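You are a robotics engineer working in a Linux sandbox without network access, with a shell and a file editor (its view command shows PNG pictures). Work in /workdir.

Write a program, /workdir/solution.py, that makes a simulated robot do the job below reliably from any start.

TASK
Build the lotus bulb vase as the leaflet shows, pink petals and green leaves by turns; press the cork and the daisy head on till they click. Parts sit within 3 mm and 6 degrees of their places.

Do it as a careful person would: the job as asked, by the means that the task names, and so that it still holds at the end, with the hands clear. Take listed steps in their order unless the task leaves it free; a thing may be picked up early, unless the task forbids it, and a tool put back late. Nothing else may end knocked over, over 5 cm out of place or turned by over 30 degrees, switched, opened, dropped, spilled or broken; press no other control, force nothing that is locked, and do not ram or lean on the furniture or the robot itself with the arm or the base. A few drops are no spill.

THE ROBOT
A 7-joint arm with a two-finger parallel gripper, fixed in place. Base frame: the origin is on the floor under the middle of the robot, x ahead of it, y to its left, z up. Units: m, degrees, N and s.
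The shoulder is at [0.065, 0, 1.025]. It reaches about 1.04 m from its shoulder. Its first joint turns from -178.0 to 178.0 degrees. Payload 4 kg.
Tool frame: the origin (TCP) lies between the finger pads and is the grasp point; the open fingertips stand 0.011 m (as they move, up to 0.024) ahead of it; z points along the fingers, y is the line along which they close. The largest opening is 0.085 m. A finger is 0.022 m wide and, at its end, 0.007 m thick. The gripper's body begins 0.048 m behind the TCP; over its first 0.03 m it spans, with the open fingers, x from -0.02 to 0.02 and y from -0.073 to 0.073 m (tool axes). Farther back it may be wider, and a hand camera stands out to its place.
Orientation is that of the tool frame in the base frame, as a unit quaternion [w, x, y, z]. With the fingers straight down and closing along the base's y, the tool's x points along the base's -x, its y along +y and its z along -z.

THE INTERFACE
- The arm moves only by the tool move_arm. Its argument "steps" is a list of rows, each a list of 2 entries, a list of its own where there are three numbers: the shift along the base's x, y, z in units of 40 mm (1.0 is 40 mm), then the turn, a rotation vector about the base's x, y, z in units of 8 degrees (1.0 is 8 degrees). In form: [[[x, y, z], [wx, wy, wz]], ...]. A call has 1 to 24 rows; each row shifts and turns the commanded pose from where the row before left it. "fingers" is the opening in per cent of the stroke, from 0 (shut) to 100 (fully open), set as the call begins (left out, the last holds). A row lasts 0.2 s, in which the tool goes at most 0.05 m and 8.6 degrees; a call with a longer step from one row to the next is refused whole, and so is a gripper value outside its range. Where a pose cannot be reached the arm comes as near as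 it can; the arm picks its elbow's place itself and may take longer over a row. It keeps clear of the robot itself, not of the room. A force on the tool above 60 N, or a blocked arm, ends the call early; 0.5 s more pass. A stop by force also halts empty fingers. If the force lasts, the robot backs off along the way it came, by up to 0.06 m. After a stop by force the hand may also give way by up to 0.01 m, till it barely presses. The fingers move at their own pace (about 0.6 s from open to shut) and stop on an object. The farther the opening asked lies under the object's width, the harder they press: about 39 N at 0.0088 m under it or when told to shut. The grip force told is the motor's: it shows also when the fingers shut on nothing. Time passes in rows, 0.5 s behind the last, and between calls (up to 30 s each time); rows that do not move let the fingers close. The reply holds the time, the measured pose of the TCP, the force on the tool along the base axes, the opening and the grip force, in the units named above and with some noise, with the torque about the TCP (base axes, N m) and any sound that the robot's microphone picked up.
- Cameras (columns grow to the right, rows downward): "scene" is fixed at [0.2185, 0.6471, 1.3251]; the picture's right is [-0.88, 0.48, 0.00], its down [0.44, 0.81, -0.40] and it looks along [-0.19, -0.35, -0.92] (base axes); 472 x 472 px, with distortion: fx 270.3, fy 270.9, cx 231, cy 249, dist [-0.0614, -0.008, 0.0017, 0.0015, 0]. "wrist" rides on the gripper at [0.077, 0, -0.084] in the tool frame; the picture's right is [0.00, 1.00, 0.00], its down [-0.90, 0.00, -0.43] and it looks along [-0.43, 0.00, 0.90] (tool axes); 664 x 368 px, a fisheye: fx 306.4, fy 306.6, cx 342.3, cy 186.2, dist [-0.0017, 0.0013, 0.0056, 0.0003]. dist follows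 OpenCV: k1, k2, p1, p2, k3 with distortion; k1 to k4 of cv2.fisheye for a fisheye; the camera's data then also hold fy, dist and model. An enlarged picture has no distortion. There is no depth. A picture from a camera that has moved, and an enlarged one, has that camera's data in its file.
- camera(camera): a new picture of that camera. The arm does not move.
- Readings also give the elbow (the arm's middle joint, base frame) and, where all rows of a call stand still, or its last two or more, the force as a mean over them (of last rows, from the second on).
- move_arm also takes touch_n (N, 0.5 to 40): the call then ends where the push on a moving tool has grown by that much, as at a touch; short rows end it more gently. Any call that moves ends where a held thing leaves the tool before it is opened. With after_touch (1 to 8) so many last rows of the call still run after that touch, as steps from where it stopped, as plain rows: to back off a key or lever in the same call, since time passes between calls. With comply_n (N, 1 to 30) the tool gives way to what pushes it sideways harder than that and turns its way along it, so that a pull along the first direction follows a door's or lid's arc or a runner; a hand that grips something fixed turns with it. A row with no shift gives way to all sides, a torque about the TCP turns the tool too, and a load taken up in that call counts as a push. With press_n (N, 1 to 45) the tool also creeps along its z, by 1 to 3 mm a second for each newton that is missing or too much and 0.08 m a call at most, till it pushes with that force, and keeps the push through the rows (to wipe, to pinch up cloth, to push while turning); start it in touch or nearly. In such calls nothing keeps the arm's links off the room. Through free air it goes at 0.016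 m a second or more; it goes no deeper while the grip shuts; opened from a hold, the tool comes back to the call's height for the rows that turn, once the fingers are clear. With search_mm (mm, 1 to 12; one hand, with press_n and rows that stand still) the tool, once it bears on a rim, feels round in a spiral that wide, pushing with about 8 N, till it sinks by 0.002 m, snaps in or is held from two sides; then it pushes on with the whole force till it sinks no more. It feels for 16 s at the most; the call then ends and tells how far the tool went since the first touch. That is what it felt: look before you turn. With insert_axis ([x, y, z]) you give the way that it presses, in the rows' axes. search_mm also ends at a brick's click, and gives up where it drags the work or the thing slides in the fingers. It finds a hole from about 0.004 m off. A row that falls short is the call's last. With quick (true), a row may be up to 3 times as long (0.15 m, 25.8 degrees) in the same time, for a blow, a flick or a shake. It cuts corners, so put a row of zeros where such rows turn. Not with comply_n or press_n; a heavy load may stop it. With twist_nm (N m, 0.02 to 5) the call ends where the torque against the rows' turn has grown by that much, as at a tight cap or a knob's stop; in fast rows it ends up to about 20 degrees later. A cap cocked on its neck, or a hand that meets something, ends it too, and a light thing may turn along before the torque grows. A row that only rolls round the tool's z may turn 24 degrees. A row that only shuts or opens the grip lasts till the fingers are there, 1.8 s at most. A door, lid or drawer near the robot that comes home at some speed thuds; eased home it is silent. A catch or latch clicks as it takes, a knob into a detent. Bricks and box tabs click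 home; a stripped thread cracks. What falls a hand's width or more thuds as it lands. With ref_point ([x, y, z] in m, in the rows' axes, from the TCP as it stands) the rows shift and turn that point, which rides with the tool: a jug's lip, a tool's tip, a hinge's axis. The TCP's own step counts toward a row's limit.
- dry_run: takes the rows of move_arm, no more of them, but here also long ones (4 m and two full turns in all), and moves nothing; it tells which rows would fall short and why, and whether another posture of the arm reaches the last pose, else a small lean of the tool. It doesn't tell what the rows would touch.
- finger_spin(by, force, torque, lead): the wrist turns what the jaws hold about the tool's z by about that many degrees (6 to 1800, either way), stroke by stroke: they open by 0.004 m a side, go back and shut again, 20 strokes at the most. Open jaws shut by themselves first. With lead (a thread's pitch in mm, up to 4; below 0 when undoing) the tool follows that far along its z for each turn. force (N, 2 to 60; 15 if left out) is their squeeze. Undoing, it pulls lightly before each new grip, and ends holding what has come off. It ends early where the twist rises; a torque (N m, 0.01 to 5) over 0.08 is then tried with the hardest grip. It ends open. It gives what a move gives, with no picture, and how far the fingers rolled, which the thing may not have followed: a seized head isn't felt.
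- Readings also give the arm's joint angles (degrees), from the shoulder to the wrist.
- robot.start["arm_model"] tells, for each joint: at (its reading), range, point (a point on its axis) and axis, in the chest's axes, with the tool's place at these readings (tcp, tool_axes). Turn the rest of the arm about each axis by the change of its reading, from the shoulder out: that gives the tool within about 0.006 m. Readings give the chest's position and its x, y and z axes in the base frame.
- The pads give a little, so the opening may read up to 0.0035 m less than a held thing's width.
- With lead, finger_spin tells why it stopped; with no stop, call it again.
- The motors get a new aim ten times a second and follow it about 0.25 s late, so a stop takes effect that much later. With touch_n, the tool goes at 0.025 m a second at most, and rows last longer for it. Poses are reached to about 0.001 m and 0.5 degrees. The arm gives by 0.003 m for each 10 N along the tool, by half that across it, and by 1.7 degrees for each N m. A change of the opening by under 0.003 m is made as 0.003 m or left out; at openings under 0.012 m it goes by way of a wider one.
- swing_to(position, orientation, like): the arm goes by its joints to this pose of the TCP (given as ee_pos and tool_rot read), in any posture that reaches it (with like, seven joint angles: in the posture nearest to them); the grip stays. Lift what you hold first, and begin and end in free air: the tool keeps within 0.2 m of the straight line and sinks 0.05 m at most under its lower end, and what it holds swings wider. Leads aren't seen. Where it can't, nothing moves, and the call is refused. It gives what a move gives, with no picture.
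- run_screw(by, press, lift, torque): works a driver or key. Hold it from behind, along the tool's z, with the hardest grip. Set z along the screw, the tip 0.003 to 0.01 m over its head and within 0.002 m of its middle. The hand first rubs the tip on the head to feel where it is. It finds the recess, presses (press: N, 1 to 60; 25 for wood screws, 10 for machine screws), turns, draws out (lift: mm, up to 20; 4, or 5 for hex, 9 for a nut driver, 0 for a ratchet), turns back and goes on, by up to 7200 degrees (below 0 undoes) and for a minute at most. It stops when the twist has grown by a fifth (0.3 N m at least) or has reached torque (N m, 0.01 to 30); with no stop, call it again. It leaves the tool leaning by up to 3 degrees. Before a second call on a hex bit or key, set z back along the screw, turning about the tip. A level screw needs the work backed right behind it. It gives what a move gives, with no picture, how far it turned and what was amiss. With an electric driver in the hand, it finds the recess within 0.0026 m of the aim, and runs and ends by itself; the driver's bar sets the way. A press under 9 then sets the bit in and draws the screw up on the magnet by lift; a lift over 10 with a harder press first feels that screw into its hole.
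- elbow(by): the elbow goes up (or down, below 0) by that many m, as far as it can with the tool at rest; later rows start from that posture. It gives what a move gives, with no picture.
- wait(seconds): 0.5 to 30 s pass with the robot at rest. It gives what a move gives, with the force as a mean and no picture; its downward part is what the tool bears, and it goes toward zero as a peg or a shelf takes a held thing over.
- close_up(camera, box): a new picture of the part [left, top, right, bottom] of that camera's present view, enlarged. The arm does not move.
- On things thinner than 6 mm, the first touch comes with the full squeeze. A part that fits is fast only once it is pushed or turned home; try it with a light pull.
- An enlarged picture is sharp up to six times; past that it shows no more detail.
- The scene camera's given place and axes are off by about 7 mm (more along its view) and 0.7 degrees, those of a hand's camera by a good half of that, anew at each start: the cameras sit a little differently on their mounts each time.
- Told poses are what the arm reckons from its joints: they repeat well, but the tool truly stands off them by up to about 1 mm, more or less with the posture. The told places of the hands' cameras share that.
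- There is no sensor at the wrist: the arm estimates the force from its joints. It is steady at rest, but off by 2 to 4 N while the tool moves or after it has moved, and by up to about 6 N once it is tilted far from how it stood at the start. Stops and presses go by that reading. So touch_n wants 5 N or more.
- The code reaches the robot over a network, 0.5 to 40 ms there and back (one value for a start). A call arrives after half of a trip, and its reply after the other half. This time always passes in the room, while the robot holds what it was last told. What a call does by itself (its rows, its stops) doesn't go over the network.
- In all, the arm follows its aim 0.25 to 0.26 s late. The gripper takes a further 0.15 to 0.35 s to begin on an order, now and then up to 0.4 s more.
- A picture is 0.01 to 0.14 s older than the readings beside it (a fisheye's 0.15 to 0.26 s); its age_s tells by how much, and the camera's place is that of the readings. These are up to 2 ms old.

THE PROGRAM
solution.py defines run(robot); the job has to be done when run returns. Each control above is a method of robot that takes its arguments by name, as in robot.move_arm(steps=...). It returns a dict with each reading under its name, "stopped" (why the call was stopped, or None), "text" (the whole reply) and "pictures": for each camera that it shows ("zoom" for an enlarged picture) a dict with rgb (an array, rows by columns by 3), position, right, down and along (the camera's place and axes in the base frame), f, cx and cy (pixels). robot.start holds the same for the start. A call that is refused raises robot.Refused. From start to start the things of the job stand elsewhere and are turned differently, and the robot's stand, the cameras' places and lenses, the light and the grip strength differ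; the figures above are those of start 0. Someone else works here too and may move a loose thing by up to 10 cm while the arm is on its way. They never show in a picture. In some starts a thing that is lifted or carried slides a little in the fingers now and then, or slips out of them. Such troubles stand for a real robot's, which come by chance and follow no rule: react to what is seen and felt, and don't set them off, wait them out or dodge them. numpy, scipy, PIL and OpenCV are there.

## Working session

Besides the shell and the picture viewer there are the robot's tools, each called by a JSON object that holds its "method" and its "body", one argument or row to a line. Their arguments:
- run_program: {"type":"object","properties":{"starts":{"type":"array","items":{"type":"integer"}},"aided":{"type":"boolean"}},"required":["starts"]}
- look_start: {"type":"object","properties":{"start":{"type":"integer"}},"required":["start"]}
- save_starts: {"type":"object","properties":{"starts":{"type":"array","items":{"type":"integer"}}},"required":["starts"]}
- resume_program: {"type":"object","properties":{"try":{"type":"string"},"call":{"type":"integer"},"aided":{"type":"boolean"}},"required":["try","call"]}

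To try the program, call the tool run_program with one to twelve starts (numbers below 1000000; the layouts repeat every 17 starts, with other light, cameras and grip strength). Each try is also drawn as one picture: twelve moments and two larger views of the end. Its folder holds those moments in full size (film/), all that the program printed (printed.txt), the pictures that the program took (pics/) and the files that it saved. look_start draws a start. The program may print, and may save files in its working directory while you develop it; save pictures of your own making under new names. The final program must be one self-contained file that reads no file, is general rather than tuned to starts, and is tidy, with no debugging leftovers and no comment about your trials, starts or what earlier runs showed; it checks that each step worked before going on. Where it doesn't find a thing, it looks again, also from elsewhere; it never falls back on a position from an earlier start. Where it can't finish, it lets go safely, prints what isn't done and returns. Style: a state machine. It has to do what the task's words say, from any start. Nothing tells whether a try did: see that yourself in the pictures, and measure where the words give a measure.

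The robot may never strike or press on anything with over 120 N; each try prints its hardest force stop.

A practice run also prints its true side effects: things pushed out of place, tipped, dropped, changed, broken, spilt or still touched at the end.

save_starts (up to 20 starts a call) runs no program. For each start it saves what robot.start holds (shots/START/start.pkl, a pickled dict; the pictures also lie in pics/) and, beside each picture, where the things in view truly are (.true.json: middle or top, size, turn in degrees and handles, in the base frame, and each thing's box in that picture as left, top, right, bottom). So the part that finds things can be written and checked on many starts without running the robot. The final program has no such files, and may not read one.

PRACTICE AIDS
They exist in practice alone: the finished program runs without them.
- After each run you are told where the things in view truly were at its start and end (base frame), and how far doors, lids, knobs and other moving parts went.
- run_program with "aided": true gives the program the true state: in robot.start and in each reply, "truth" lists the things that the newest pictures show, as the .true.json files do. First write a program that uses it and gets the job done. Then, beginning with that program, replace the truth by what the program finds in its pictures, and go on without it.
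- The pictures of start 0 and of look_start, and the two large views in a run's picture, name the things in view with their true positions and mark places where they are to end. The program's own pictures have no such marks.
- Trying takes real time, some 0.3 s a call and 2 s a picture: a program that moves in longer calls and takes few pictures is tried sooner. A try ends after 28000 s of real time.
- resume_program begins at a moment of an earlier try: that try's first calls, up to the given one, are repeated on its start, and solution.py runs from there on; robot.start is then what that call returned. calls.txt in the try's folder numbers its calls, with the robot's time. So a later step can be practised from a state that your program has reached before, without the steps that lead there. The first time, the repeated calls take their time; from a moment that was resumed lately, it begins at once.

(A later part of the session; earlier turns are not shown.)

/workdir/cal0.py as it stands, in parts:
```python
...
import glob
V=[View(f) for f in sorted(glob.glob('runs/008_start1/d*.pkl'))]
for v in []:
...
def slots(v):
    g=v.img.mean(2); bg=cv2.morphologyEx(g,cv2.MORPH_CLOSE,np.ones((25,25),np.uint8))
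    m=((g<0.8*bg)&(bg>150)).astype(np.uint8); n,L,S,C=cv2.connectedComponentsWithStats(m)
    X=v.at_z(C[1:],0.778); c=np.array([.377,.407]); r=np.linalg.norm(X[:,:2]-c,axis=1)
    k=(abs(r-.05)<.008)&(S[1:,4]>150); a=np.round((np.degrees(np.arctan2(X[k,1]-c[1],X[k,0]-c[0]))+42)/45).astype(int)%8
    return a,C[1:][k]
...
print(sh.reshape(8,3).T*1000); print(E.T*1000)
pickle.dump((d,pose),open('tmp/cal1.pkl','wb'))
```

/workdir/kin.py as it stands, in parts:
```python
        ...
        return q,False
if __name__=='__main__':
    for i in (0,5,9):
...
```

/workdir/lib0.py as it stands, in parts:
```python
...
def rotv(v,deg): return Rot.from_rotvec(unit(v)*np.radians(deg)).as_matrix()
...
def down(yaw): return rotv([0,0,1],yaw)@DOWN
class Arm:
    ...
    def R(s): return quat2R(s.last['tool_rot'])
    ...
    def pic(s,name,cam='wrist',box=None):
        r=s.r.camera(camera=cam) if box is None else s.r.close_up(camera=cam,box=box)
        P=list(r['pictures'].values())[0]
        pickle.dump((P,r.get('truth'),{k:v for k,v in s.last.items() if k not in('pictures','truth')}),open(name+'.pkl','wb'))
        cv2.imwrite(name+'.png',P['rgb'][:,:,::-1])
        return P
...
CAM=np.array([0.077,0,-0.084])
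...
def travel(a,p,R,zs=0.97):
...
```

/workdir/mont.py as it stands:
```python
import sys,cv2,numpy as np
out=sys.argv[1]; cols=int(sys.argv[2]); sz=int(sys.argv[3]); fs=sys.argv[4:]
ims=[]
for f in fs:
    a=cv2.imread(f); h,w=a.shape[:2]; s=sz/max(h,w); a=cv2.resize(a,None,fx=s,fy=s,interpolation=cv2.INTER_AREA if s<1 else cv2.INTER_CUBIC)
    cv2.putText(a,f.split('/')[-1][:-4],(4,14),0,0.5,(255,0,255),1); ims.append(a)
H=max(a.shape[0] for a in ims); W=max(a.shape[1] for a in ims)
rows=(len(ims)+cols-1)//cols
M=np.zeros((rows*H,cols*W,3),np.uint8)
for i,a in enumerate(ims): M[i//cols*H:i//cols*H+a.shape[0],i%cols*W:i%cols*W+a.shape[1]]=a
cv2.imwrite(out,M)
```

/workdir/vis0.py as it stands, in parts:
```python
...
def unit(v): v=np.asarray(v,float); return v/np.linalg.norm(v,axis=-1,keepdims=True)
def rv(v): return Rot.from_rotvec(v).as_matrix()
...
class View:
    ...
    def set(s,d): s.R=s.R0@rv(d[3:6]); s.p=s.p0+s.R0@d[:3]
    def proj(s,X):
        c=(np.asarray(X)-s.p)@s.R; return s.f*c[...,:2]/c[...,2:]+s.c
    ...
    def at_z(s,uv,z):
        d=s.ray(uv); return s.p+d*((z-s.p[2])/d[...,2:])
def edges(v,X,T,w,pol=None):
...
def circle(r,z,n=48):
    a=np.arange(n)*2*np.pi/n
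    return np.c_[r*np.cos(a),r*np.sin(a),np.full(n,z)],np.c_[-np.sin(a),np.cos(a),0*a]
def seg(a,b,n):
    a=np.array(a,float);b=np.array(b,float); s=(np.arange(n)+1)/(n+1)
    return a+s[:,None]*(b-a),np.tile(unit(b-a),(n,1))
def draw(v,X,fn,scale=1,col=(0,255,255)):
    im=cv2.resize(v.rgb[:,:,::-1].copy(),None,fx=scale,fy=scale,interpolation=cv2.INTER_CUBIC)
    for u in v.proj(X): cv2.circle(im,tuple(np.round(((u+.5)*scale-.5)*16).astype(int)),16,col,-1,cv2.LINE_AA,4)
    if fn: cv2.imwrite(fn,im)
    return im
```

View /workdir/tmp/m.png

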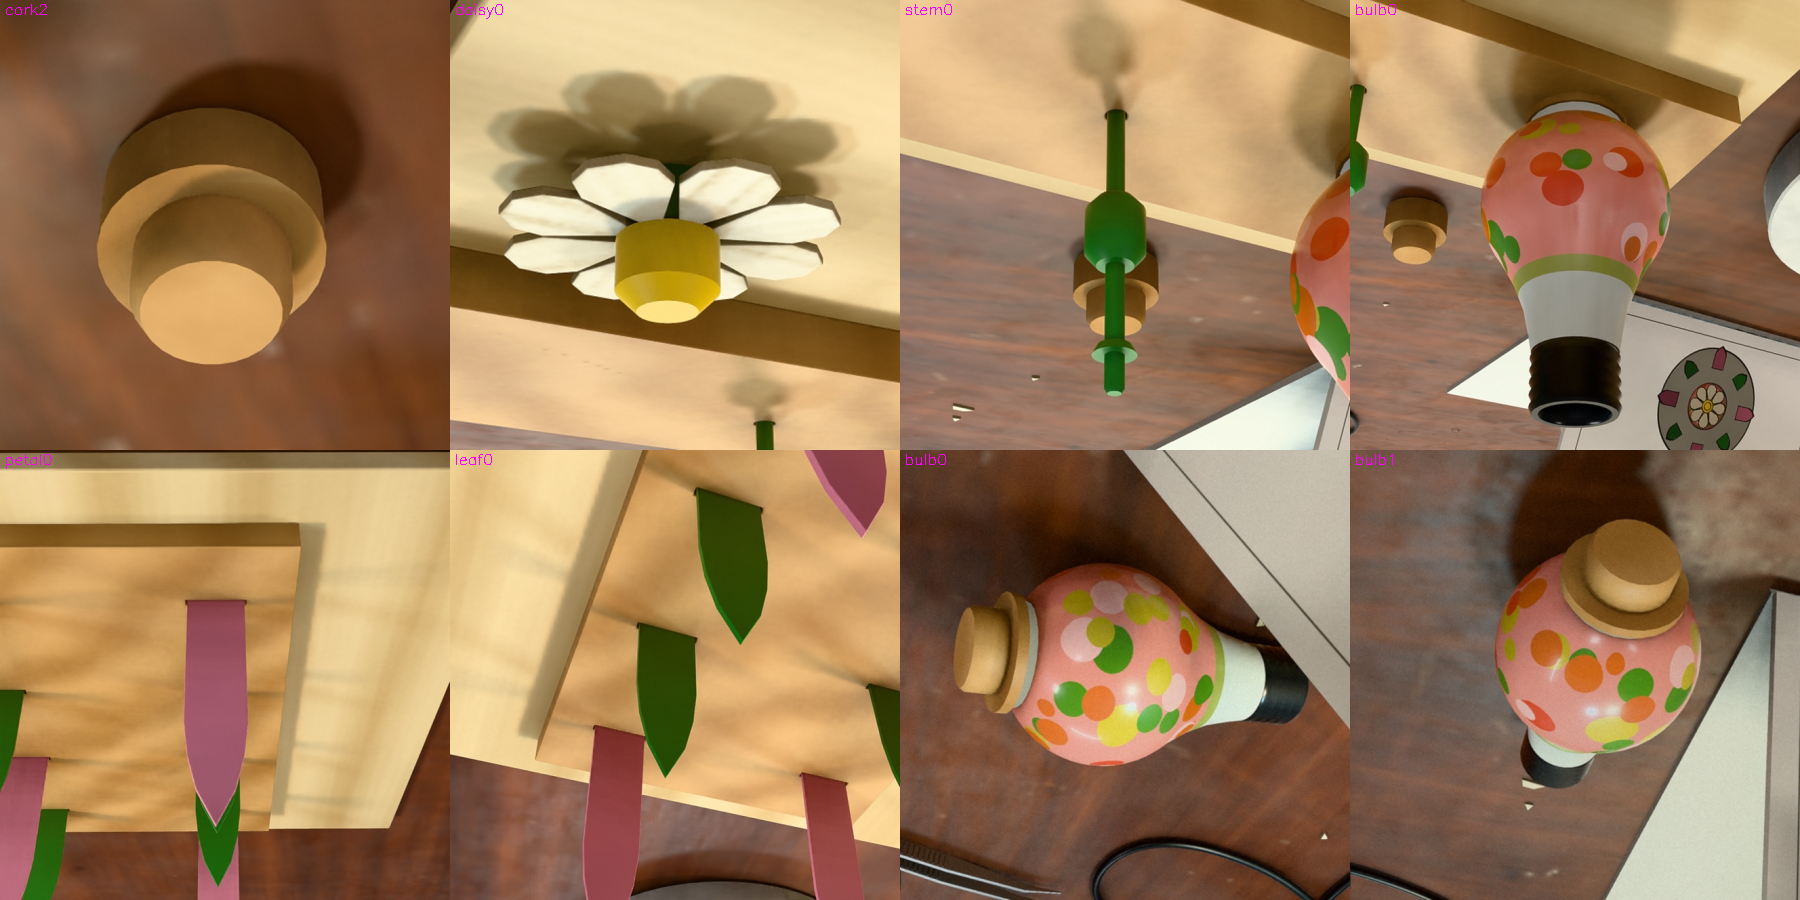

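```bash
cd /workdir; cat > prof0.py <<'EOF'
from vis0 import *
import sys
d1,_=pickle.load(open('tmp/cal1.pkl','rb'))
def frame(a):
    a=unit(a); x=unit(np.cross([0.3,0.9,0.1],a)); return np.stack([x,np.cross(a,x),a],1)
def lathe_samples(prof,rims,eye,step=1.5):
    """returns (segment idx, s, phi, isrim) visible from eye (body frame, mm)"""
    S=[]; er=np.hypot(*eye[:2]); ph=np.arctan2(eye[1],eye[0])
    for i in range(len(prof)-1):
        a,b=prof[i],prof[i+1]; L=np.linalg.norm(b-a); n=np.array([b[1]-a[1],a[0]-b[0]])/L
        if abs(n[0])<.05: continue
        c=(n[0]*a[0]-n[1]*(eye[2]-a[1]))/(n[0]*er)
        if abs(c)<1:
            m=max(1,int(L/step))
            for s in (np.arange(m)+.5)/m:
                S+=[(i,s,ph+np.arccos(c),0),(i,s,ph-np.arccos(c),0)]
    for i in rims:
        m=max(12,int(2*np.pi*prof[i,0]/step)); S+=[(min(i,len(prof)-2),float(i==len(prof)-1),k*2*np.pi/m,1) for k in range(m)]
    S=np.array(S); X,T=lathe_pts(prof,S)
    P=X[:,None]+unit(eye-X)[:,None]*np.arange(0.7,80,0.7)[None,:,None]
    z=np.maximum.accumulate(prof[:,1])+np.arange(len(prof))*1e-6
    ins=np.hypot(P[...,0],P[...,1])<np.interp(P[...,2],z,prof[:,0],left=0,right=0)-0.08
    return S[~ins.any(1)]
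def lathe_pts(prof,S):
    i=S[:,0].astype(int); q=prof[i]+(prof[i+1]-prof[i])*S[:,1:2]; e=np.c_[np.cos(S[:,2]),np.sin(S[:,2])]; dq=unit(prof[i+1]-prof[i])
    X=np.c_[e*q[:,:1],q[:,1]]; T=np.where(S[:,3:]>0,np.c_[-e[:,1],e[:,0],0*i],np.c_[e*dq[:,:1],dq[:,1]])
    return X,T
def fit(name,files,prof,rims,pos,axis,dd,tilt=False,ws=(14,8,5,4),keep=None,fixz=True,sig=1.0):
    V=[View(f) for f in files]; [v.set(dd) for v in V]; prof=np.array(prof,float); p0=prof.copy(); pos=np.array(pos)*1000.; R=frame(axis); E=np.zeros((len(V),3))
    for it,w in enumerate(ws):
        O=[]
        for v,e in zip(V,E):
            S=lathe_samples(prof,rims,(v.p*1000-pos-e)@R)
            if keep: S=S[keep(lathe_pts(prof,S)[0])]
            X,T=lathe_pts(prof,S); O.append((S,)+edges(v,(X@R.T+pos+e)/1000,T@R.T,w))
        n=prof.size
        def res(y):
            pr=prof+y[5:5+n].reshape(-1,2); RR=R@rv([y[3]/50,y[4]/50,0]); o=[]
            for v,(S,u,nn,ok),e in zip(V,O,y[5+n:].reshape(-1,3)):
                X,_=lathe_pts(pr,S); o.append(((v.proj((X@RR.T+pos+y[:3]+e)/1000)-u)*nn).sum(1)[ok])
            return np.r_[np.concatenate(o),(pr-p0).ravel()/(sig if it else .1),y[3:5]*(0.01 if tilt else 100),y[5+n:]/.3]
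        y=least_squares(res,np.r_[np.zeros(5+n),E.ravel()],loss='cauchy',f_scale=max(w/5,.7)).x
        md=np.median(abs(res(y))); prof=prof+y[5:5+n].reshape(-1,2); pos=pos+y[:3]; R=R@rv([y[3]/50,y[4]/50,0]); E=y[5+n:].reshape(-1,3)
    print(name,pos,R[:,2],md,E.ravel()); print(np.round(prof,2).tolist())
    ims=[]
    for v,e in zip(V,E):
        S=lathe_samples(prof,rims,(v.p*1000-pos-e)@R); ims.append(cv2.resize(draw(v,(lathe_pts(prof,S)[0]@R.T+pos+e)/1000,None),(450,450),interpolation=cv2.INTER_AREA))
    return ims
if __name__=='__main__':
    r='runs/009_start1/'; I=[]
    I+=fit('cork',[r+'cork2.pkl',r+'cork1.pkl'],[(8.3,0),(9.5,2.5),(9.5,10),(13.5,10),(13.5,20.8),(12.5,22)],[0,3],[.5985,.361,.782],[0,0,-1],d1)
    I+=fit('daisy',[r+f'daisy{i}.pkl' for i in (0,2,1)],[(8,11),(8,19),(4.5,22)],[1,2],[.5465,.157,.768],[0,0,1],d1,keep=lambda X:X[:,2]>12)[:2]
    I+=fit('stem',[r+f'stem{i}.pkl' for i in (0,2,1)],[(2,14),(2,33),(4,33),(6.25,36),(6.25,47),(4,50),(2,50),(2,67),(3,67),(4.3,70),(2,70),(2,77),(1.5,78)],[5,9,12],[.5605,.26,.768],[0,0,1],d1,tilt=True)[:2]
    pr=[(30*np.cos(t),45+30*np.sin(t)) for t in np.radians(np.arange(-50,41,10))]+[(19,71),(15.5,78),(13.3,85),(13.2,88),(13.2,109),(12.6,110)]
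    I+=fit('bulb',[r+f'bulb{i}.pkl' for i in (0,2,1)],pr,[15],[.5015,.3,.77],[0,0,1],d1)[:2]
    cv2.imwrite('tmp/m.png',np.vstack([np.hstack(I[:4]),np.hstack(I[4:])]))
EOF
python3 prof0.py
```

```text
cork [598.095 361.731 781.696] [-0. -0. -1.] 0.07377268961665517 [-0.  0. -0.  0.  0.  0.]
[[8.05, -0.08], [9.41, 2.56], [9.4, 10.0], [13.59, 10.01], [13.67, 20.8], [12.5, 22.0]]
daisy [546.414 157.723 768.574] [-0.  0.  1.] 0.10353460563607773 [-0.006 -0.061 -0.074  0.036  0.11  -0.023 -0.03  -0.034  0.109]
[[8.36, 11.0], [8.49, 18.74], [5.0, 22.27]]
stem [560.3   259.686 768.283] [0.001 0.001 1.   ] 0.12834210264605334 [ 0.003 -0.065 -0.181 -0.015  0.157  0.008  0.012 -0.052  0.148]
[[1.91, 14.0], [2.01, 33.0], [3.55, 33.34], [6.44, 36.79], [6.52, 46.84], [4.01, 49.89], [1.94, 50.0], [2.04, 67.0], [3.02, 66.99], [4.53, 69.87], [1.98, 70.0], [2.03, 76.83], [1.4, 77.86]]
bulb [501.591 300.507 767.718] [0. 0. 1.] 0.40197768961643643 [ 0.006 -0.122 -0.032  0.009  0.138  0.04  -3.966 -8.305 -8.216]
[[20.1, 21.64], [23.33, 25.56], [26.29, 29.97], [28.17, 34.46], [29.48, 39.93], [30.13, 42.89], [29.49, 50.27], [27.91, 55.4], [25.72, 59.82], [23.86, 62.15], [19.14, 71.26], [16.34, 78.17], [14.49, 85.04], [12.87, 93.02], [12.89, 110.74], [12.15, 112.4]]
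```

View /workdir/tmp/m.png

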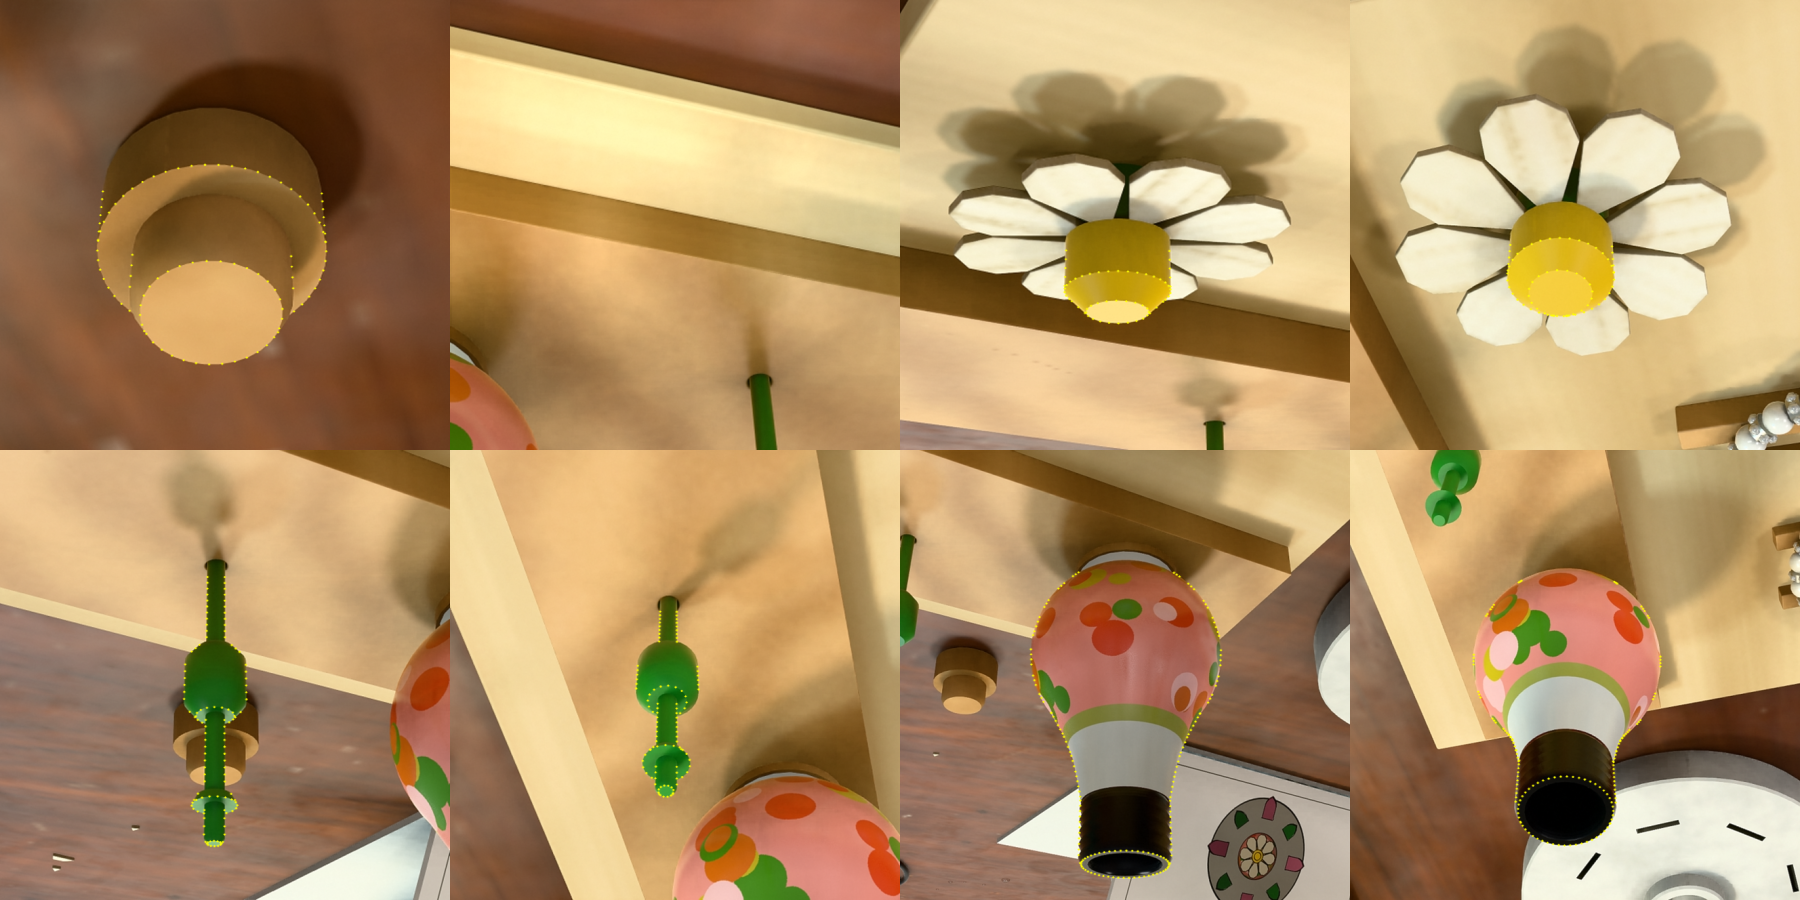

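```bash
cd /workdir; cat > t.py <<'EOF'
from prof0 import *
r='runs/009_start1/'
# rectified stick faces
ims=[]
for fn,c,L in (('petal0',[.186,.478],88),('leaf0',[.154,.519],66)):
    v=View(r+fn+'.pkl'); v.set(d1); w=np.array([np.cos(np.radians(38)),np.sin(np.radians(38)),0]); n=np.array([-w[1],w[0],0])
    up=np.array([0,0,1.])
    a,b=np.meshgrid(np.arange(-15,15,.1),np.arange(95,-5,-.1))
    X=np.r_[c,.768]+a[...,None]*w/1000+b[...,None]*up/1000+n*(-.001 if L==88 else .001)
    u=v.proj(X).astype(np.float32); im=cv2.remap(v.rgb,u[...,0],u[...,1],cv2.INTER_CUBIC)[:,:,::-1].copy()
    for z in range(0,95,10): cv2.line(im,(0,950-z*10),(20,950-z*10),(255,0,0),1); cv2.putText(im,str(z),(22,955-z*10),0,.4,(255,0,0))
    ims.append(im)
    g=cv2.remap(v.img,u[...,0],u[...,1],cv2.INTER_LINEAR); m=(g[...,2]>g[...,1]*1.05) if L==88 else (g[...,1]>g[...,0]*1.1)
    print(fn,[(z,round(m[950-z*10].sum()*.05,2)) for z in range(14,92,3)])
pr=[(30*np.cos(t),41+30*np.sin(t)) for t in np.radians(np.arange(-50,31,10))]+[(23,60.5),(19.1,69),(16.3,76),(14.5,83),(13.5,88),(12.9,91),(12.9,108.5),(12.2,110)]
I=fit('bulb',[r+f'bulb{i}.pkl' for i in (0,2)],pr,[16],[.5015,.3005,.77],[0,0,1],d1,ws=(6,4,4),sig=.5)
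# hub + disc rim
d1,pose=pickle.load(open('tmp/cal1.pkl','rb'))
import glob
V=[View(f) for f in sorted(glob.glob('runs/008_start1/d*.pkl'))]; [v.set(d1) for v in V]
for r0,z0,w in ((12.2,7,3),(13.3,8,3),(17,8,3),(18,7,3),(74,0,3),(75,-1,3)):
    y=np.array([r0,z0],float)
    for it in range(3):
        O=[edges(v,circle(y[0]/1e3,y[1]/1e3)[0]+pose[:3],circle(1,1)[1],w) for v in V]
        f=lambda y:np.concatenate([((v.proj(circle(y[0]/1e3,y[1]/1e3)[0]+pose[:3])-u)*n).sum(1)[ok] for v,(u,n,ok) in zip(V,O)])
        y=least_squares(f,y,loss='cauchy').x
    print('circle',y,np.median(abs(f(y))),len(f(y)))
v=View('runs/009_start14/bulb0.pkl'); print(v.f,v.p,v.R[:,2])
A=np.hstack(ims); B=np.vstack([cv2.resize(cv2.imread(r+'ringL.png'),(500,500)),cv2.resize(cv2.imread(r+'ringS.png'),(500,500))])
cv2.imwrite('tmp/m.png',np.hstack([A,B]))
EOF
python3 t.py
cat lib0.py > solution.py; cat >> solution.py <<'EOF'
def run(robot):
    np.set_printoptions(precision=2,suppress=True,linewidth=200)
    a=Arm(robot)
    D=np.array([t['centre'] for t in robot.start['truth'] if 'disc' in t['name']][0]); D[2]=0.78
    az=np.degrees(np.arctan2(D[1],D[0]-0.06))
    if robot.start['ee_pos'][0]<0.1:
        for i,(y,f) in enumerate(((-15,100),(-45,20),(-135,20),(-135,100))):
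            travel(a,[.25,.3,.95],down(y),.95); robot.move_arm(steps=[[[0,0,0],[0,0,0]]]*4,fingers=f)
            S=robot.start['pictures']['scene']; c=np.array([S['right'],S['down'],S['along']])@(a.p+[0,0,.1]-S['position']); u=S['f']*c[:2]/c[2]+[S['cx'],S['cy']]
            a.pic(f'hand{i}','scene',[int(u[0]-90),int(max(0,u[1]-90)),int(u[0]+90),int(max(0,u[1]-90)+180)])
        r=robot.dry_run(steps=[[[20,0,0],[0,0,0]],[[-20,0,0],[0,0,5]]]); print(r)
        r=robot.dry_run(steps=[[[1,0,0],[0,0,0]]]); print(r)
    k=0
    for yaw,tilt,roll,dist in [(-45,0,0,.22),(-90,0,0,.22),(-90,0,20,.22),(-135,0,0,.3),(-180,0,0,.22),(-180,-20,0,.22),(-180,15,0,.22),(-180,0,20,.22),(-180,0,-20,.22),(-225,0,0,.17),(-270,0,0,.22),(-315,0,0,.25),(-270,0,0,.32),(-180,0,0,.17)]:
        R=down(az+yaw)@rotv([0,1,0],tilt)@rotv([1,0,0],roll)
        al=R@unit([-.4304,0,.9027]); p=D-al*dist-R@CAM
        travel(a,p,R,.85)
        a.last=robot.wait(seconds=0.5)
        h=int(306*0.085/dist)
        a.pic('d%02d'%k,box=[342-h,186-h,342+h,186+h]); k+=1
    for f in (100,60,20,0):
        a.last=robot.move_arm(steps=[[[0,0,0],[0,0,0]]]*5,fingers=f)
        a.pic('f%03d'%f,box=[342-140,368-280,342+140,368])
EOF
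```

```text
petal0 [(14, np.float64(8.45)), (17, np.float64(8.45)), (20, np.float64(8.55)), (23, np.float64(8.55)), (26, np.float64(8.55)), (29, np.float64(8.6)), (32, np.float64(8.55)), (35, np.float64(8.6)), (38, np.float64(8.65)), (41, np.float64(8.65)), (44, np.float64(8.65)), (47, np.float64(8.75)), (50, np.float64(8.75)), (53, np.float64(8.75)), (56, np.float64(8.75)), (59, np.float64(8.45)), (62, np.float64(8.1)), (65, np.float64(7.75)), (68, np.float64(7.35)), (71, np.float64(6.6)), (74, np.float64(5.85)), (77, np.float64(5.1)), (80, np.float64(3.7)), (83, np.float64(2.2)), (86, np.float64(0.7)), (89, np.float64(0.0))]
leaf0 [(14, np.float64(8.75)), (17, np.float64(8.9)), (20, np.float64(8.9)), (23, np.float64(8.9)), (26, np.float64(8.9)), (29, np.float64(8.9)), (32, np.float64(8.95)), (35, np.float64(8.9)), (38, np.float64(8.65)), (41, np.float64(8.35)), (44, np.float64(8.05)), (47, np.float64(7.6)), (50, np.float64(6.85)), (53, np.float64(6.15)), (56, np.float64(5.45)), (59, np.float64(4.1)), (62, np.float64(2.6)), (65, np.float64(1.1)), (68, np.float64(0.0)), (71, np.float64(0.0)), (74, np.float64(0.0)), (77, np.float64(0.0)), (80, np.float64(0.0)), (83, np.float64(0.0)), (86, np.float64(0.0)), (89, np.float64(0.0))]
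bulb [501.687 300.849 770.184] [-0.  0.  1.] 0.2838618858698706 [ 0.118  0.099 -0.08  -0.118 -0.099  0.08 ]
[[19.08, 18.24], [22.75, 21.85], [25.82, 26.17], [27.96, 30.74], [29.5, 35.84], [30.14, 40.88], [29.62, 46.23], [28.64, 51.26], [25.74, 55.88], [23.24, 60.56], [19.03, 69.0], [16.18, 75.98], [14.37, 82.95], [13.43, 87.99], [12.86, 90.98], [12.85, 108.41], [12.19, 109.81]]
circle [12.466  6.891] 0.3265031218843587 632
circle [12.994  8.534] 0.7743018491353085 523
circle [17.541  7.961] 0.3430674762116621 564
circle [18.367  6.484] 0.4819820591705326 634
circle [74.876 -0.799] 0.4200435402618047 518
circle [75.014 -1.016] 0.36362593742959853 648
1063.9 [0.549 0.415 0.955] [ 0.607 -0.225 -0.762]
```

View /workdir/tmp/m.png

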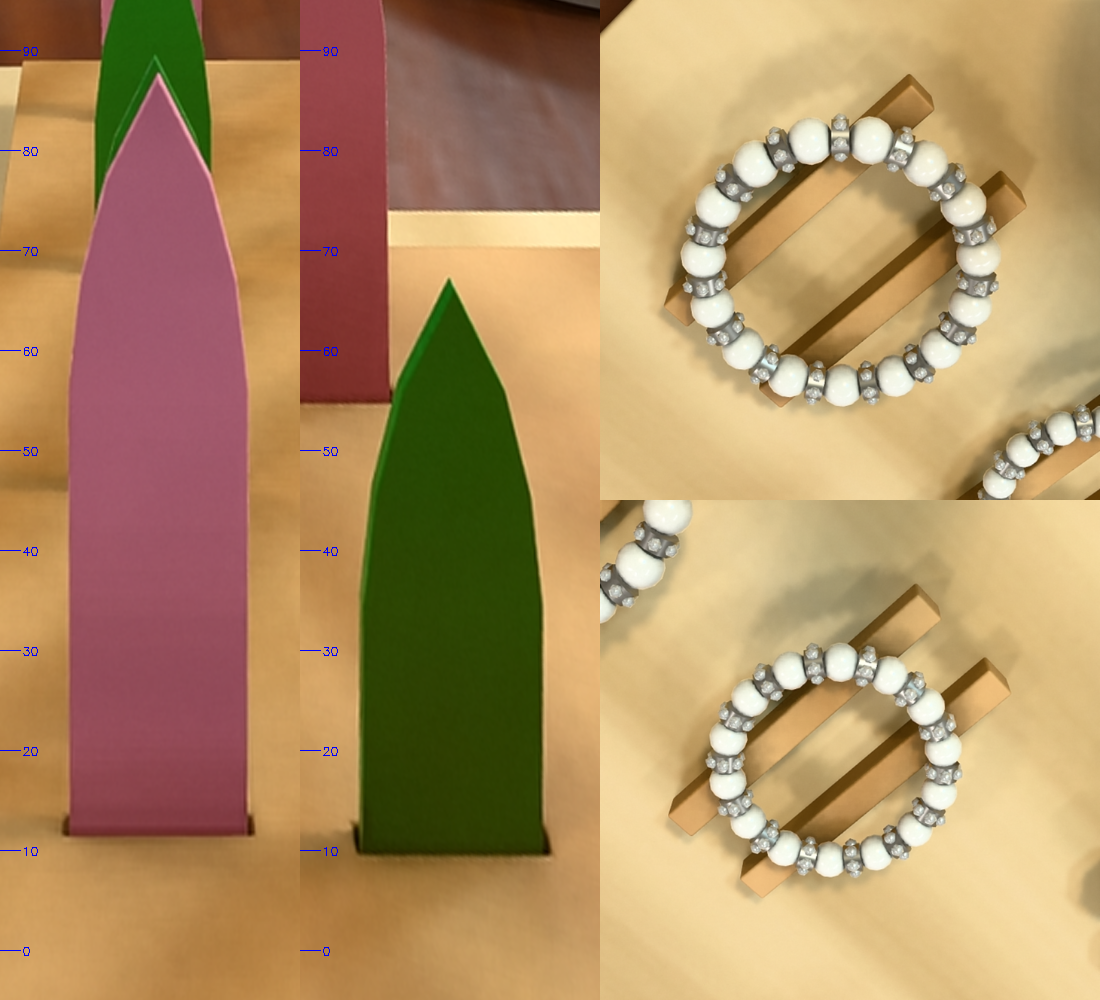

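{"method": "run_program", "body": {
  "starts": [0,9],
  "aided": true
}}

```text
start 0: the program ran to its end; ended at 85 s after 86 calls; force stops 0; side effects: none; picture: runs/010_start0/film.png
truly, at the start (base frame, m): slotted lotus disc middle [0.407, 0.462, 0.774], turned 140.0 degrees; pink craft stick petal middle [0.111, 0.598, 0.812], turned 48.0 degrees; green craft stick leaf middle [0.184, 0.532, 0.801], turned 48.0 degrees; green craft stick leaf middle [0.147, 0.566, 0.801], turned 48.0 degrees; pink craft stick petal middle [0.222, 0.498, 0.812], turned 48.0 degrees; green craft stick leaf middle [0.163, 0.659, 0.801], turned 48.0 degrees; pink craft stick petal middle [0.276, 0.557, 0.812], turned 48.0 degrees; large pearl ring middle [0.46, 0.269, 0.779], turned -45.0 degrees; dabbed bulb middle [0.566, 0.405, 0.823], turned 107.0 degrees; small pearl ring middle [0.509, 0.219, 0.778], turned -45.0 degrees; flower stem middle [0.597, 0.301, 0.807], turned -45.0 degrees; cork middle [0.663, 0.171, 0.772], turned 66.0 degrees; daisy head middle [0.435, 0.157, 0.775], turned 100.0 degrees; petal board middle [0.192, 0.579, 0.769], turned -42.0 degrees
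truly, at the end (base frame, m): slotted lotus disc middle [0.407, 0.462, 0.774], turned 140.0 degrees; pink craft stick petal middle [0.111, 0.598, 0.812], turned 48.0 degrees; green craft stick leaf middle [0.184, 0.532, 0.801], turned 48.0 degrees; pink craft stick petal middle [0.202, 0.624, 0.812], turned 48.0 degrees; green craft stick leaf middle [0.147, 0.566, 0.801], turned 48.0 degrees; pink craft stick petal middle [0.222, 0.498, 0.812], turned 48.0 degrees; green craft stick leaf middle [0.163, 0.659, 0.801], turned 48.0 degrees; pink craft stick petal middle [0.276, 0.557, 0.812], turned 48.0 degrees; green craft stick leaf middle [0.237, 0.592, 0.801], turned 48.0 degrees; large pearl ring middle [0.46, 0.269, 0.779], turned -45.0 degrees; dabbed bulb middle [0.566, 0.405, 0.823], turned 107.0 degrees; small pearl ring middle [0.509, 0.219, 0.778], turned -45.0 degrees; flower stem middle [0.597, 0.301, 0.807], turned -45.0 degrees; cork middle [0.663, 0.171, 0.772], turned 66.0 degrees; daisy head middle [0.435, 0.157, 0.775], turned 100.0 degrees; trimmings board middle [0.537, 0.255, 0.77], turned -45.0 degrees
[0.76, 0.778]}, {'name': 'trimmings board', 'centre': [0.537, 0.255, 0.77], 'size': [0.24, 0.26, 0.02], 'yaw': -45.0, 'tilt': 0, 'foot_top_z': [0.76, 0.78]}], 'pictures': {}}
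{'stopped': None, 'text': 'every row is in reach', 'every row is in reach': '', 'truth': [{'name': 'slotted lotus disc', 'centre': [0.407, 0.462, 0.774], 'size': [0.15, 0.15, 0.028], 'yaw': 140.0, 'tilt': 0, 'foot_top_z': [0.76, 0.788]}, {'name': 'pink craft stick petal', 'centre': [0.111, 0.598, 0.812], 'size': [0.018, 0.002, 0.088], 'yaw': 48.0, 'tilt': 3, 'foot_top_z': [0.768, 0.856]}, {'name': 'green craft stick leaf', 'centre': [0.184, 0.532, 0.801], 'size': [0.018, 0.002, 0.066], 'yaw': 48.0, 'tilt': 0, 'foot_top_z': [0.768, 0.834]}, {'name': 'green craft stick leaf', 'centre': [0.147, 0.566, 0.801], 'size': [0.018, 0.002, 0.066], 'yaw': 48.0, 'tilt': 0, 'foot_top_z': [0.768, 0.834]}, {'name': 'pink craft stick petal', 'centre': [0.222, 0.498, 0.812], 'size': [0.018, 0.002, 0.088], 'yaw': 48.0, 'tilt': 3, 'foot_top_z': [0.768, 0.856]}, {'name': 'green craft stick leaf', 'centre': [0.163, 0.659, 0.801], 'size': [0.018, 0.002, 0.066], 'yaw': 48.0, 'tilt': 0, 'foot_top_z': [0.768, 0.834]}, {'name': 'pink craft stick petal', 'centre': [0.276, 0.557, 0.812], 'size': [0.018, 0.002, 0.088], 'yaw': 48.0, 'tilt': 3, 'foot_top_z': [0.768, 0.856]}, {'name': 'large pearl ring', 'centre': [0.46, 0.269, 0.779], 'size': [0.055, 0.052, 0.008], 'yaw': -45.0, 'tilt': 0, 'foot_top_z': [0.775, 0.783]}, {'name': 'dabbed bulb', 'centre': [0.566, 0.405, 0.823], 'size': [0.06, 0.06, 0.11], 'yaw': 107.0, 'tilt': 0, 'foot_top_z': [0.768, 0.878]}, {'name': 'small pearl ring', 'centre': [0.509, 0.219, 0.778], 'size': [0.044, 0.042, 0.006], 'yaw': -45.0, 'tilt': 0, 'foot_top_z': [0.775, 0.781]}, {'name': 'flower stem', 'centre': [0.597, 0.301, 0.807], 'size': [0.013, 0.013, 0.078], 'yaw': -45.0, 'tilt': 0, 'foot_top_z': [0.768, 0.846]}, {'name': 'cork', 'centre': [0.663, 0.171, 0.772], 'size':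 [0.027, 0.027, 0.022], 'yaw': 66.0, 'tilt': 67, 'foot_top_z': [0.751, 0.792]}, {'name': 'daisy head', 'centre': [0.435, 0.157, 0.775], 'size': [0.056, 0.056, 0.022], 'yaw': 100.0, 'tilt': 27, 'foot_top_z': [0.747, 0.802]}, {'name': 'petal board', 'centre': [0.192, 0.579, 0.769], 'size': [0.24, 0.26, 0.018], 'yaw': -42.0, 'tilt': 0, 'foot_top_z': [0.76, 0.778]}, {'name': 'trimmings board', 'centre': [0.537, 0.255, 0.77], 'size': [0.24, 0.26, 0.02], 'yaw': -45.0, 'tilt': 0, 'foot_top_z': [0.76, 0.78]}], 'pictures': {}}

start 9: the program ran to its end; ended at 63 s after 66 calls; force stops 0; side effects: none; picture: runs/010_start9/film.png
truly, at the start (base frame, m): slotted lotus disc middle [0.369, 0.34, 0.774], turned -40.0 degrees; pink craft stick petal middle [0.068, 0.515, 0.812], turned 52.0 degrees; green craft stick leaf middle [0.146, 0.455, 0.801], turned 52.0 degrees; pink craft stick petal middle [0.157, 0.547, 0.812], turned 52.0 degrees; green craft stick leaf middle [0.106, 0.486, 0.801], turned 52.0 degrees; pink craft stick petal middle [0.186, 0.423, 0.812], turned 52.0 degrees; green craft stick leaf middle [0.116, 0.58, 0.801], turned 52.0 degrees; pink craft stick petal middle [0.236, 0.486, 0.812], turned 52.0 degrees; green craft stick leaf middle [0.195, 0.518, 0.801], turned 52.0 degrees; large pearl ring middle [0.417, 0.161, 0.779], turned -45.0 degrees; dabbed bulb middle [0.495, 0.232, 0.825], turned -45.0 degrees; small pearl ring middle [0.467, 0.112, 0.778], turned -45.0 degrees; flower stem middle [0.555, 0.193, 0.807], turned -45.0 degrees; cork middle [0.508, 0.01, 0.779], turned -39.0 degrees; daisy head middle [0.545, 0.09, 0.779], turned -45.0 degrees; trimmings board middle [0.495, 0.147, 0.77], turned -45.0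 degrees
truly, at the end (base frame, m): slotted lotus disc middle [0.369, 0.34, 0.774], turned -40.0 degrees; pink craft stick petal middle [0.068, 0.515, 0.812], turned 52.0 degrees; green craft stick leaf middle [0.146, 0.455, 0.801], turned 52.0 degrees; pink craft stick petal middle [0.157, 0.547, 0.812], turned 52.0 degrees; green craft stick leaf middle [0.106, 0.486, 0.801], turned 52.0 degrees; pink craft stick petal middle [0.186, 0.423, 0.812], turned 52.0 degrees; green craft stick leaf middle [0.116, 0.58, 0.801], turned 52.0 degrees; pink craft stick petal middle [0.236, 0.486, 0.812], turned 52.0 degrees; green craft stick leaf middle [0.195, 0.518, 0.801], turned 52.0 degrees; large pearl ring middle [0.417, 0.161, 0.779], turned -45.0 degrees; dabbed bulb middle [0.495, 0.232, 0.825], turned -45.0 degrees; small pearl ring middle [0.467, 0.112, 0.778], turned -45.0 degrees; flower stem middle [0.555, 0.193, 0.807], turned -45.0 degrees; cork middle [0.508, 0.01, 0.779], turned -39.0 degrees; daisy head middle [0.545, 0.09, 0.779], turned -45.0 degrees; trimmings board middle [0.495, 0.147, 0.77], turned -45.0 degrees
```

```bash
cd /workdir; python3 - <<'EOF'
import re
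s=open('runs/010_start0/printed.txt').read(); print(s[:500])
EOF
cat > cal1.py <<'EOF'
from vis0 import *
import glob,sys
Ct=np.stack([[0,1,0],unit([-.9026,0,-.4305]),unit([-.4305,0,.9026])],1); M=np.array([.0767,0,-.0846])
def model():
    P=[]
    for k in range(8):
        ri,ro,h=.0487,.05135,.00933; R=rv([0,0,k*np.pi/4]); c=[[ri,-h,0],[ro,-h,0],[ro,h,0],[ri,h,0]]
        for j,n in enumerate((1,8,1,8)):
            X,T=seg(c[j],c[(j+1)%4],n); P.append((X@R.T,T@R.T))
    return np.vstack([p[0] for p in P]),np.vstack([p[1] for p in P])
X,T=model()
for run,c,yaw in (('010_start0',[.407,.462],140),('010_start9',[.369,.34],-40)):
    V=[View(f) for f in sorted(glob.glob(f'runs/{run}/d*.pkl'))]; PN=[]
    for v in V:
        g=v.img.mean(2); bg=cv2.morphologyEx(g,cv2.MORPH_CLOSE,np.ones((25,25),np.uint8))
        m=((g<0.8*bg)&(bg>100)).astype(np.uint8); n,L,S,C=cv2.connectedComponentsWithStats(m)
        Y=v.at_z(C[1:],0.78); r=np.linalg.norm(Y[:,:2]-c,axis=1)
        k=(abs(r-.05)<.008)&(S[1:,4]>150); a=np.round((np.degrees(np.arctan2(Y[k,1]-c[1],Y[k,0]-c[0]))-yaw)/45)*np.pi/4
        Z=np.c_[.05*np.cos(a),.05*np.sin(a),0*a]
        y=least_squares(lambda y:(v.proj(Z@rv(y[3:]).T+y[:3])-C[1:][k]).ravel(),np.r_[c,.78,0,0,np.radians(yaw)],loss='soft_l1').x
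        for w in (4,3):
            u,n,ok=edges(v,X@rv(y[3:]).T+y[:3],T@rv(y[3:]).T,w)
            y=least_squares(lambda y:((v.proj(X@rv(y[3:]).T+y[:3])-u)*n).sum(1)[ok],y,loss='cauchy',f_scale=.3).x
        PN.append((v.R0.T@(y[:3]-v.p0),v.R0.T@rv(y[3:])))
    dv=np.array([v.p0-v.rd['ee_pos']-v.R0@Ct.T@M for v in V]); print(run,'camera told - mount (base, mm)\n',dv.T*1000)
    for mode in ('told','hand','hand+w'):
        def res(y):
            o=[]
            for v,(t,R) in zip(V,PN):
                Rb=rv(y[10:13])@v.R0 if mode=='hand+w' else v.R0
                p=v.p0 if mode=='told' else v.rd['ee_pos']+Rb@Ct.T@M
                Rc=Rb@rv(y[3:6]); pc=p+Rb@y[:3]
                o.append(np.r_[pc+Rc@t-y[6:9],.1*Rot.from_matrix(Rc@R@rv([0,0,-y[9]])).as_rotvec()])
            return np.r_[np.concatenate(o),y[10:]*1e-3]
        y=least_squares(res,np.r_[np.zeros(6),c,.78,np.radians(yaw),0,0,0]).x; r=res(y)[:-3].reshape(-1,6)
        print(mode,y[:3]*1000,np.degrees(y[3:6]),y[6:9]*1000,np.degrees(y[9:]),'rms mm',r[:,:3].std(0)*1000,'deg',np.degrees(r[:,3:].std(0)*10),np.degrees(r[:,3:].mean(0)*10))
        if mode=='told': pickle.dump((y[:6],y[6:10]),open(f'tmp/cal_{run}.pkl','wb'))
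EOF
python3 cal1.py; python3 mont.py tmp/m.png 4 480 runs/010_start0/hand?.png
```

```text
{'stopped': None, 'text': 'would fall short: row 1, 2 (row 1: joint 4 at its end (1 is at the shoulder); short by 0.359 m and 0.0 degrees; another posture of the arm reaches the last pose)', 'would fall short': 'row 1, 2 (row 1: joint 4 at its end (1 is at the shoulder); short by 0.359 m and 0.0 degrees; another posture of the arm reaches the last pose)', 'truth': [{'name': 'slotted lotus disc', 'centre': [0.407, 0.462, 0.774], 'size': [0.15, 0.15, 0.028], 'yaw': 140.0, 'tilt': 0, 'foot_top_z': 
010_start0 camera told - mount (base, mm)
 [[-0.255 -0.169 -0.372 -0.157 -0.007  0.175 -0.284 -0.273 -0.148 -0.166  0.193 -0.423 -0.138 -0.121]
 [-0.837 -0.822 -0.341 -0.559 -0.502 -0.273 -0.528 -0.467 -0.723 -0.519 -1.094 -0.917 -0.825 -0.706]
 [ 0.072 -0.138  0.273  0.097  0.088  0.178 -0.016  0.05  -0.221  0.078 -0.109 -0.074 -0.012 -0.099]]
told [ 3.466 -0.187 -7.735] [-0.282 -0.235  0.208] [407.607 460.966 779.708] [140.108   0.      0.      0.   ] rms mm [0.125 0.111 0.173] deg [0.111 0.107 0.052] [-0.039  0.052 -0.   ]
hand [ 3.305 -0.257 -8.021] [-0.284 -0.2    0.149] [407.798 461.689 779.922] [140.176   0.      0.      0.   ] rms mm [0.095 0.127 0.163] deg [0.112 0.105 0.052] [-0.04   0.052 -0.   ]
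hand+w [ 3.245 -0.366 -8.035] [-0.31  -0.18   0.095] [407.899 461.77  779.925] [140.174   0.036  -0.048  -0.058] rms mm [0.107 0.123 0.172] deg [0.108 0.104 0.051] [-0.011  0.013 -0.   ]
010_start9 camera told - mount (base, mm)
 [[-0.937 -0.928 -0.806 -0.442 -0.799 -0.401 -0.814 -0.244 -0.295 -0.613 -0.81  -0.644 -0.418 -0.717]
 [-0.593 -0.434 -0.266 -0.399 -0.263 -0.211 -0.536 -0.714 -0.283 -0.216 -0.584 -0.93  -0.529 -0.44 ]
 [ 0.164 -0.222  0.022 -0.259  0.037  0.027  0.33   0.126 -0.208  0.003  0.207  0.356  0.393  0.165]]
told [ 0.745 -0.62  -8.947] [ 0.048 -0.327  0.495] [367.161 338.587 779.456] [-39.67   0.     0.     0.  ] rms mm [0.173 0.176 0.159] deg [0.065 0.076 0.022] [-0.033  0.166  0.   ]
hand [ 0.587 -0.523 -9.586] [ 0.05  -0.296  0.443] [367.85  339.126 779.978] [-39.611   0.      0.      0.   ] rms mm [0.172 0.195 0.137] deg [0.07  0.076 0.021] [-0.033  0.165  0.   ]
hand+w [ 0.658 -0.867 -9.623] [-0.031 -0.322  0.357] [368.317 339.21  779.975] [-39.39    0.039  -0.213   0.153] rms mm [0.149 0.169 0.118] deg [0.029 0.031 0.02 ] [-0.001 -0.004 -0.   ]
```

View /workdir/tmp/m.png

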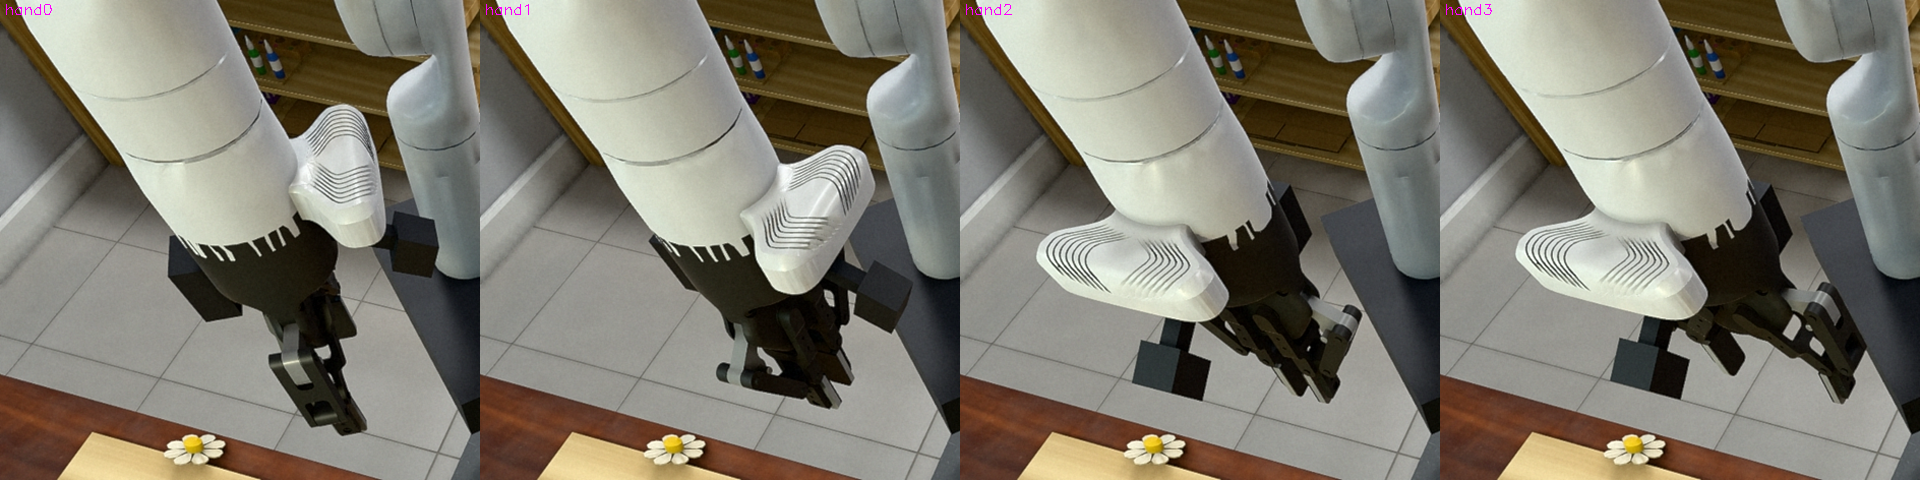

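```bash
cd /workdir; sed -i "s/if mode=='told': pickle/if mode=='hand': pickle/" cal1.py; python3 cal1.py >/dev/null; cat > t.py <<'EOF'
from vis0 import *
Ct=np.stack([[0,1,0],unit([-.9026,0,-.4305]),unit([-.4305,0,.9026])],1); M=np.array([.0767,0,-.0846])
ims=[]
for run in ('010_start0','010_start9'):
    d,_=pickle.load(open(f'tmp/cal_{run}.pkl','rb'))
    for f in (0,20,60,100):
        v=View(f'runs/{run}/f{f:03d}.pkl'); v.R0=Ct; v.p0=M; v.set(d)
        h=v.rd['grip_width']*500
        y,z=np.meshgrid(np.arange(-60,60,.25),np.arange(35,-45,-.25))
        u=v.proj(np.stack([0*y+11,y,z],-1)/1000).astype(np.float32); im=cv2.remap(v.rgb,u[...,0],u[...,1],cv2.INTER_CUBIC)[:,:,::-1]
        im=(255*(im/255.)**.6).astype(np.uint8).copy()
        for zz in range(-40,35,10): cv2.line(im,(0,140-zz*4),(480,140-zz*4),(255,0,0) if zz else (0,0,255),1); cv2.putText(im,str(zz),(2,138-zz*4),0,.4,(255,0,0))
        for yy in (-h,h): cv2.line(im,(int(240+yy*4),0),(int(240+yy*4),30),(0,0,255),1)
        ims.append(im)
        # pad near face edges
        g=cv2.remap(v.img,u[...,0],u[...,1],cv2.INTER_LINEAR).mean(2); row=g[int(140-4*(20 if f<50 else 8 if f>70 else 15))]; dd=np.abs(np.diff(row)); pk=[round(-60+.25*(i+.5),2) for i in range(1,len(dd)-1) if dd[i]>4 and dd[i]>=dd[i-1] and dd[i]>dd[i+1] and abs(abs(-60+.25*i)-h-3)<7]
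        col=g[:,int(240+4*(h+3.5))]; i=np.argmax(np.abs(np.diff(col[:120])))
        print(run,f,round(h,2),pk,'tip z',35-.25*(i+.5))
cv2.imwrite('tmp/m.png',np.hstack(ims[:4]))
EOF
python3 t.py
```

```text
010_start0 0 0.0 [-5.62, -0.88, 0.88, 5.62] tip z 20.875
010_start0 20 8.65 [-15.12, -10.12, -8.38, 8.62, 10.12, 15.12] tip z 20.875
010_start0 60 25.55 [-32.12, -27.12, -25.62, -24.12, 24.38, 25.62, 27.12, 32.12] tip z 17.375
010_start0 100 42.55 [-44.12, -41.62, -38.62, 42.62, 44.12, 49.12] tip z 12.625
010_start9 0 0.0 [-5.88, -5.12, -4.38, -3.38, -1.12, 0.88, 2.88, 3.38, 5.62] tip z 27.625
010_start9 20 8.6 [-15.38, -10.38, -8.62, 8.38, 9.88, 15.12] tip z 19.875
010_start9 60 25.65 [-32.38, -27.38, -25.88, -24.62, 24.38, 25.38, 27.12, 32.12] tip z 16.375
010_start9 100 42.55 [-41.12, 40.88] tip z 15.125
```

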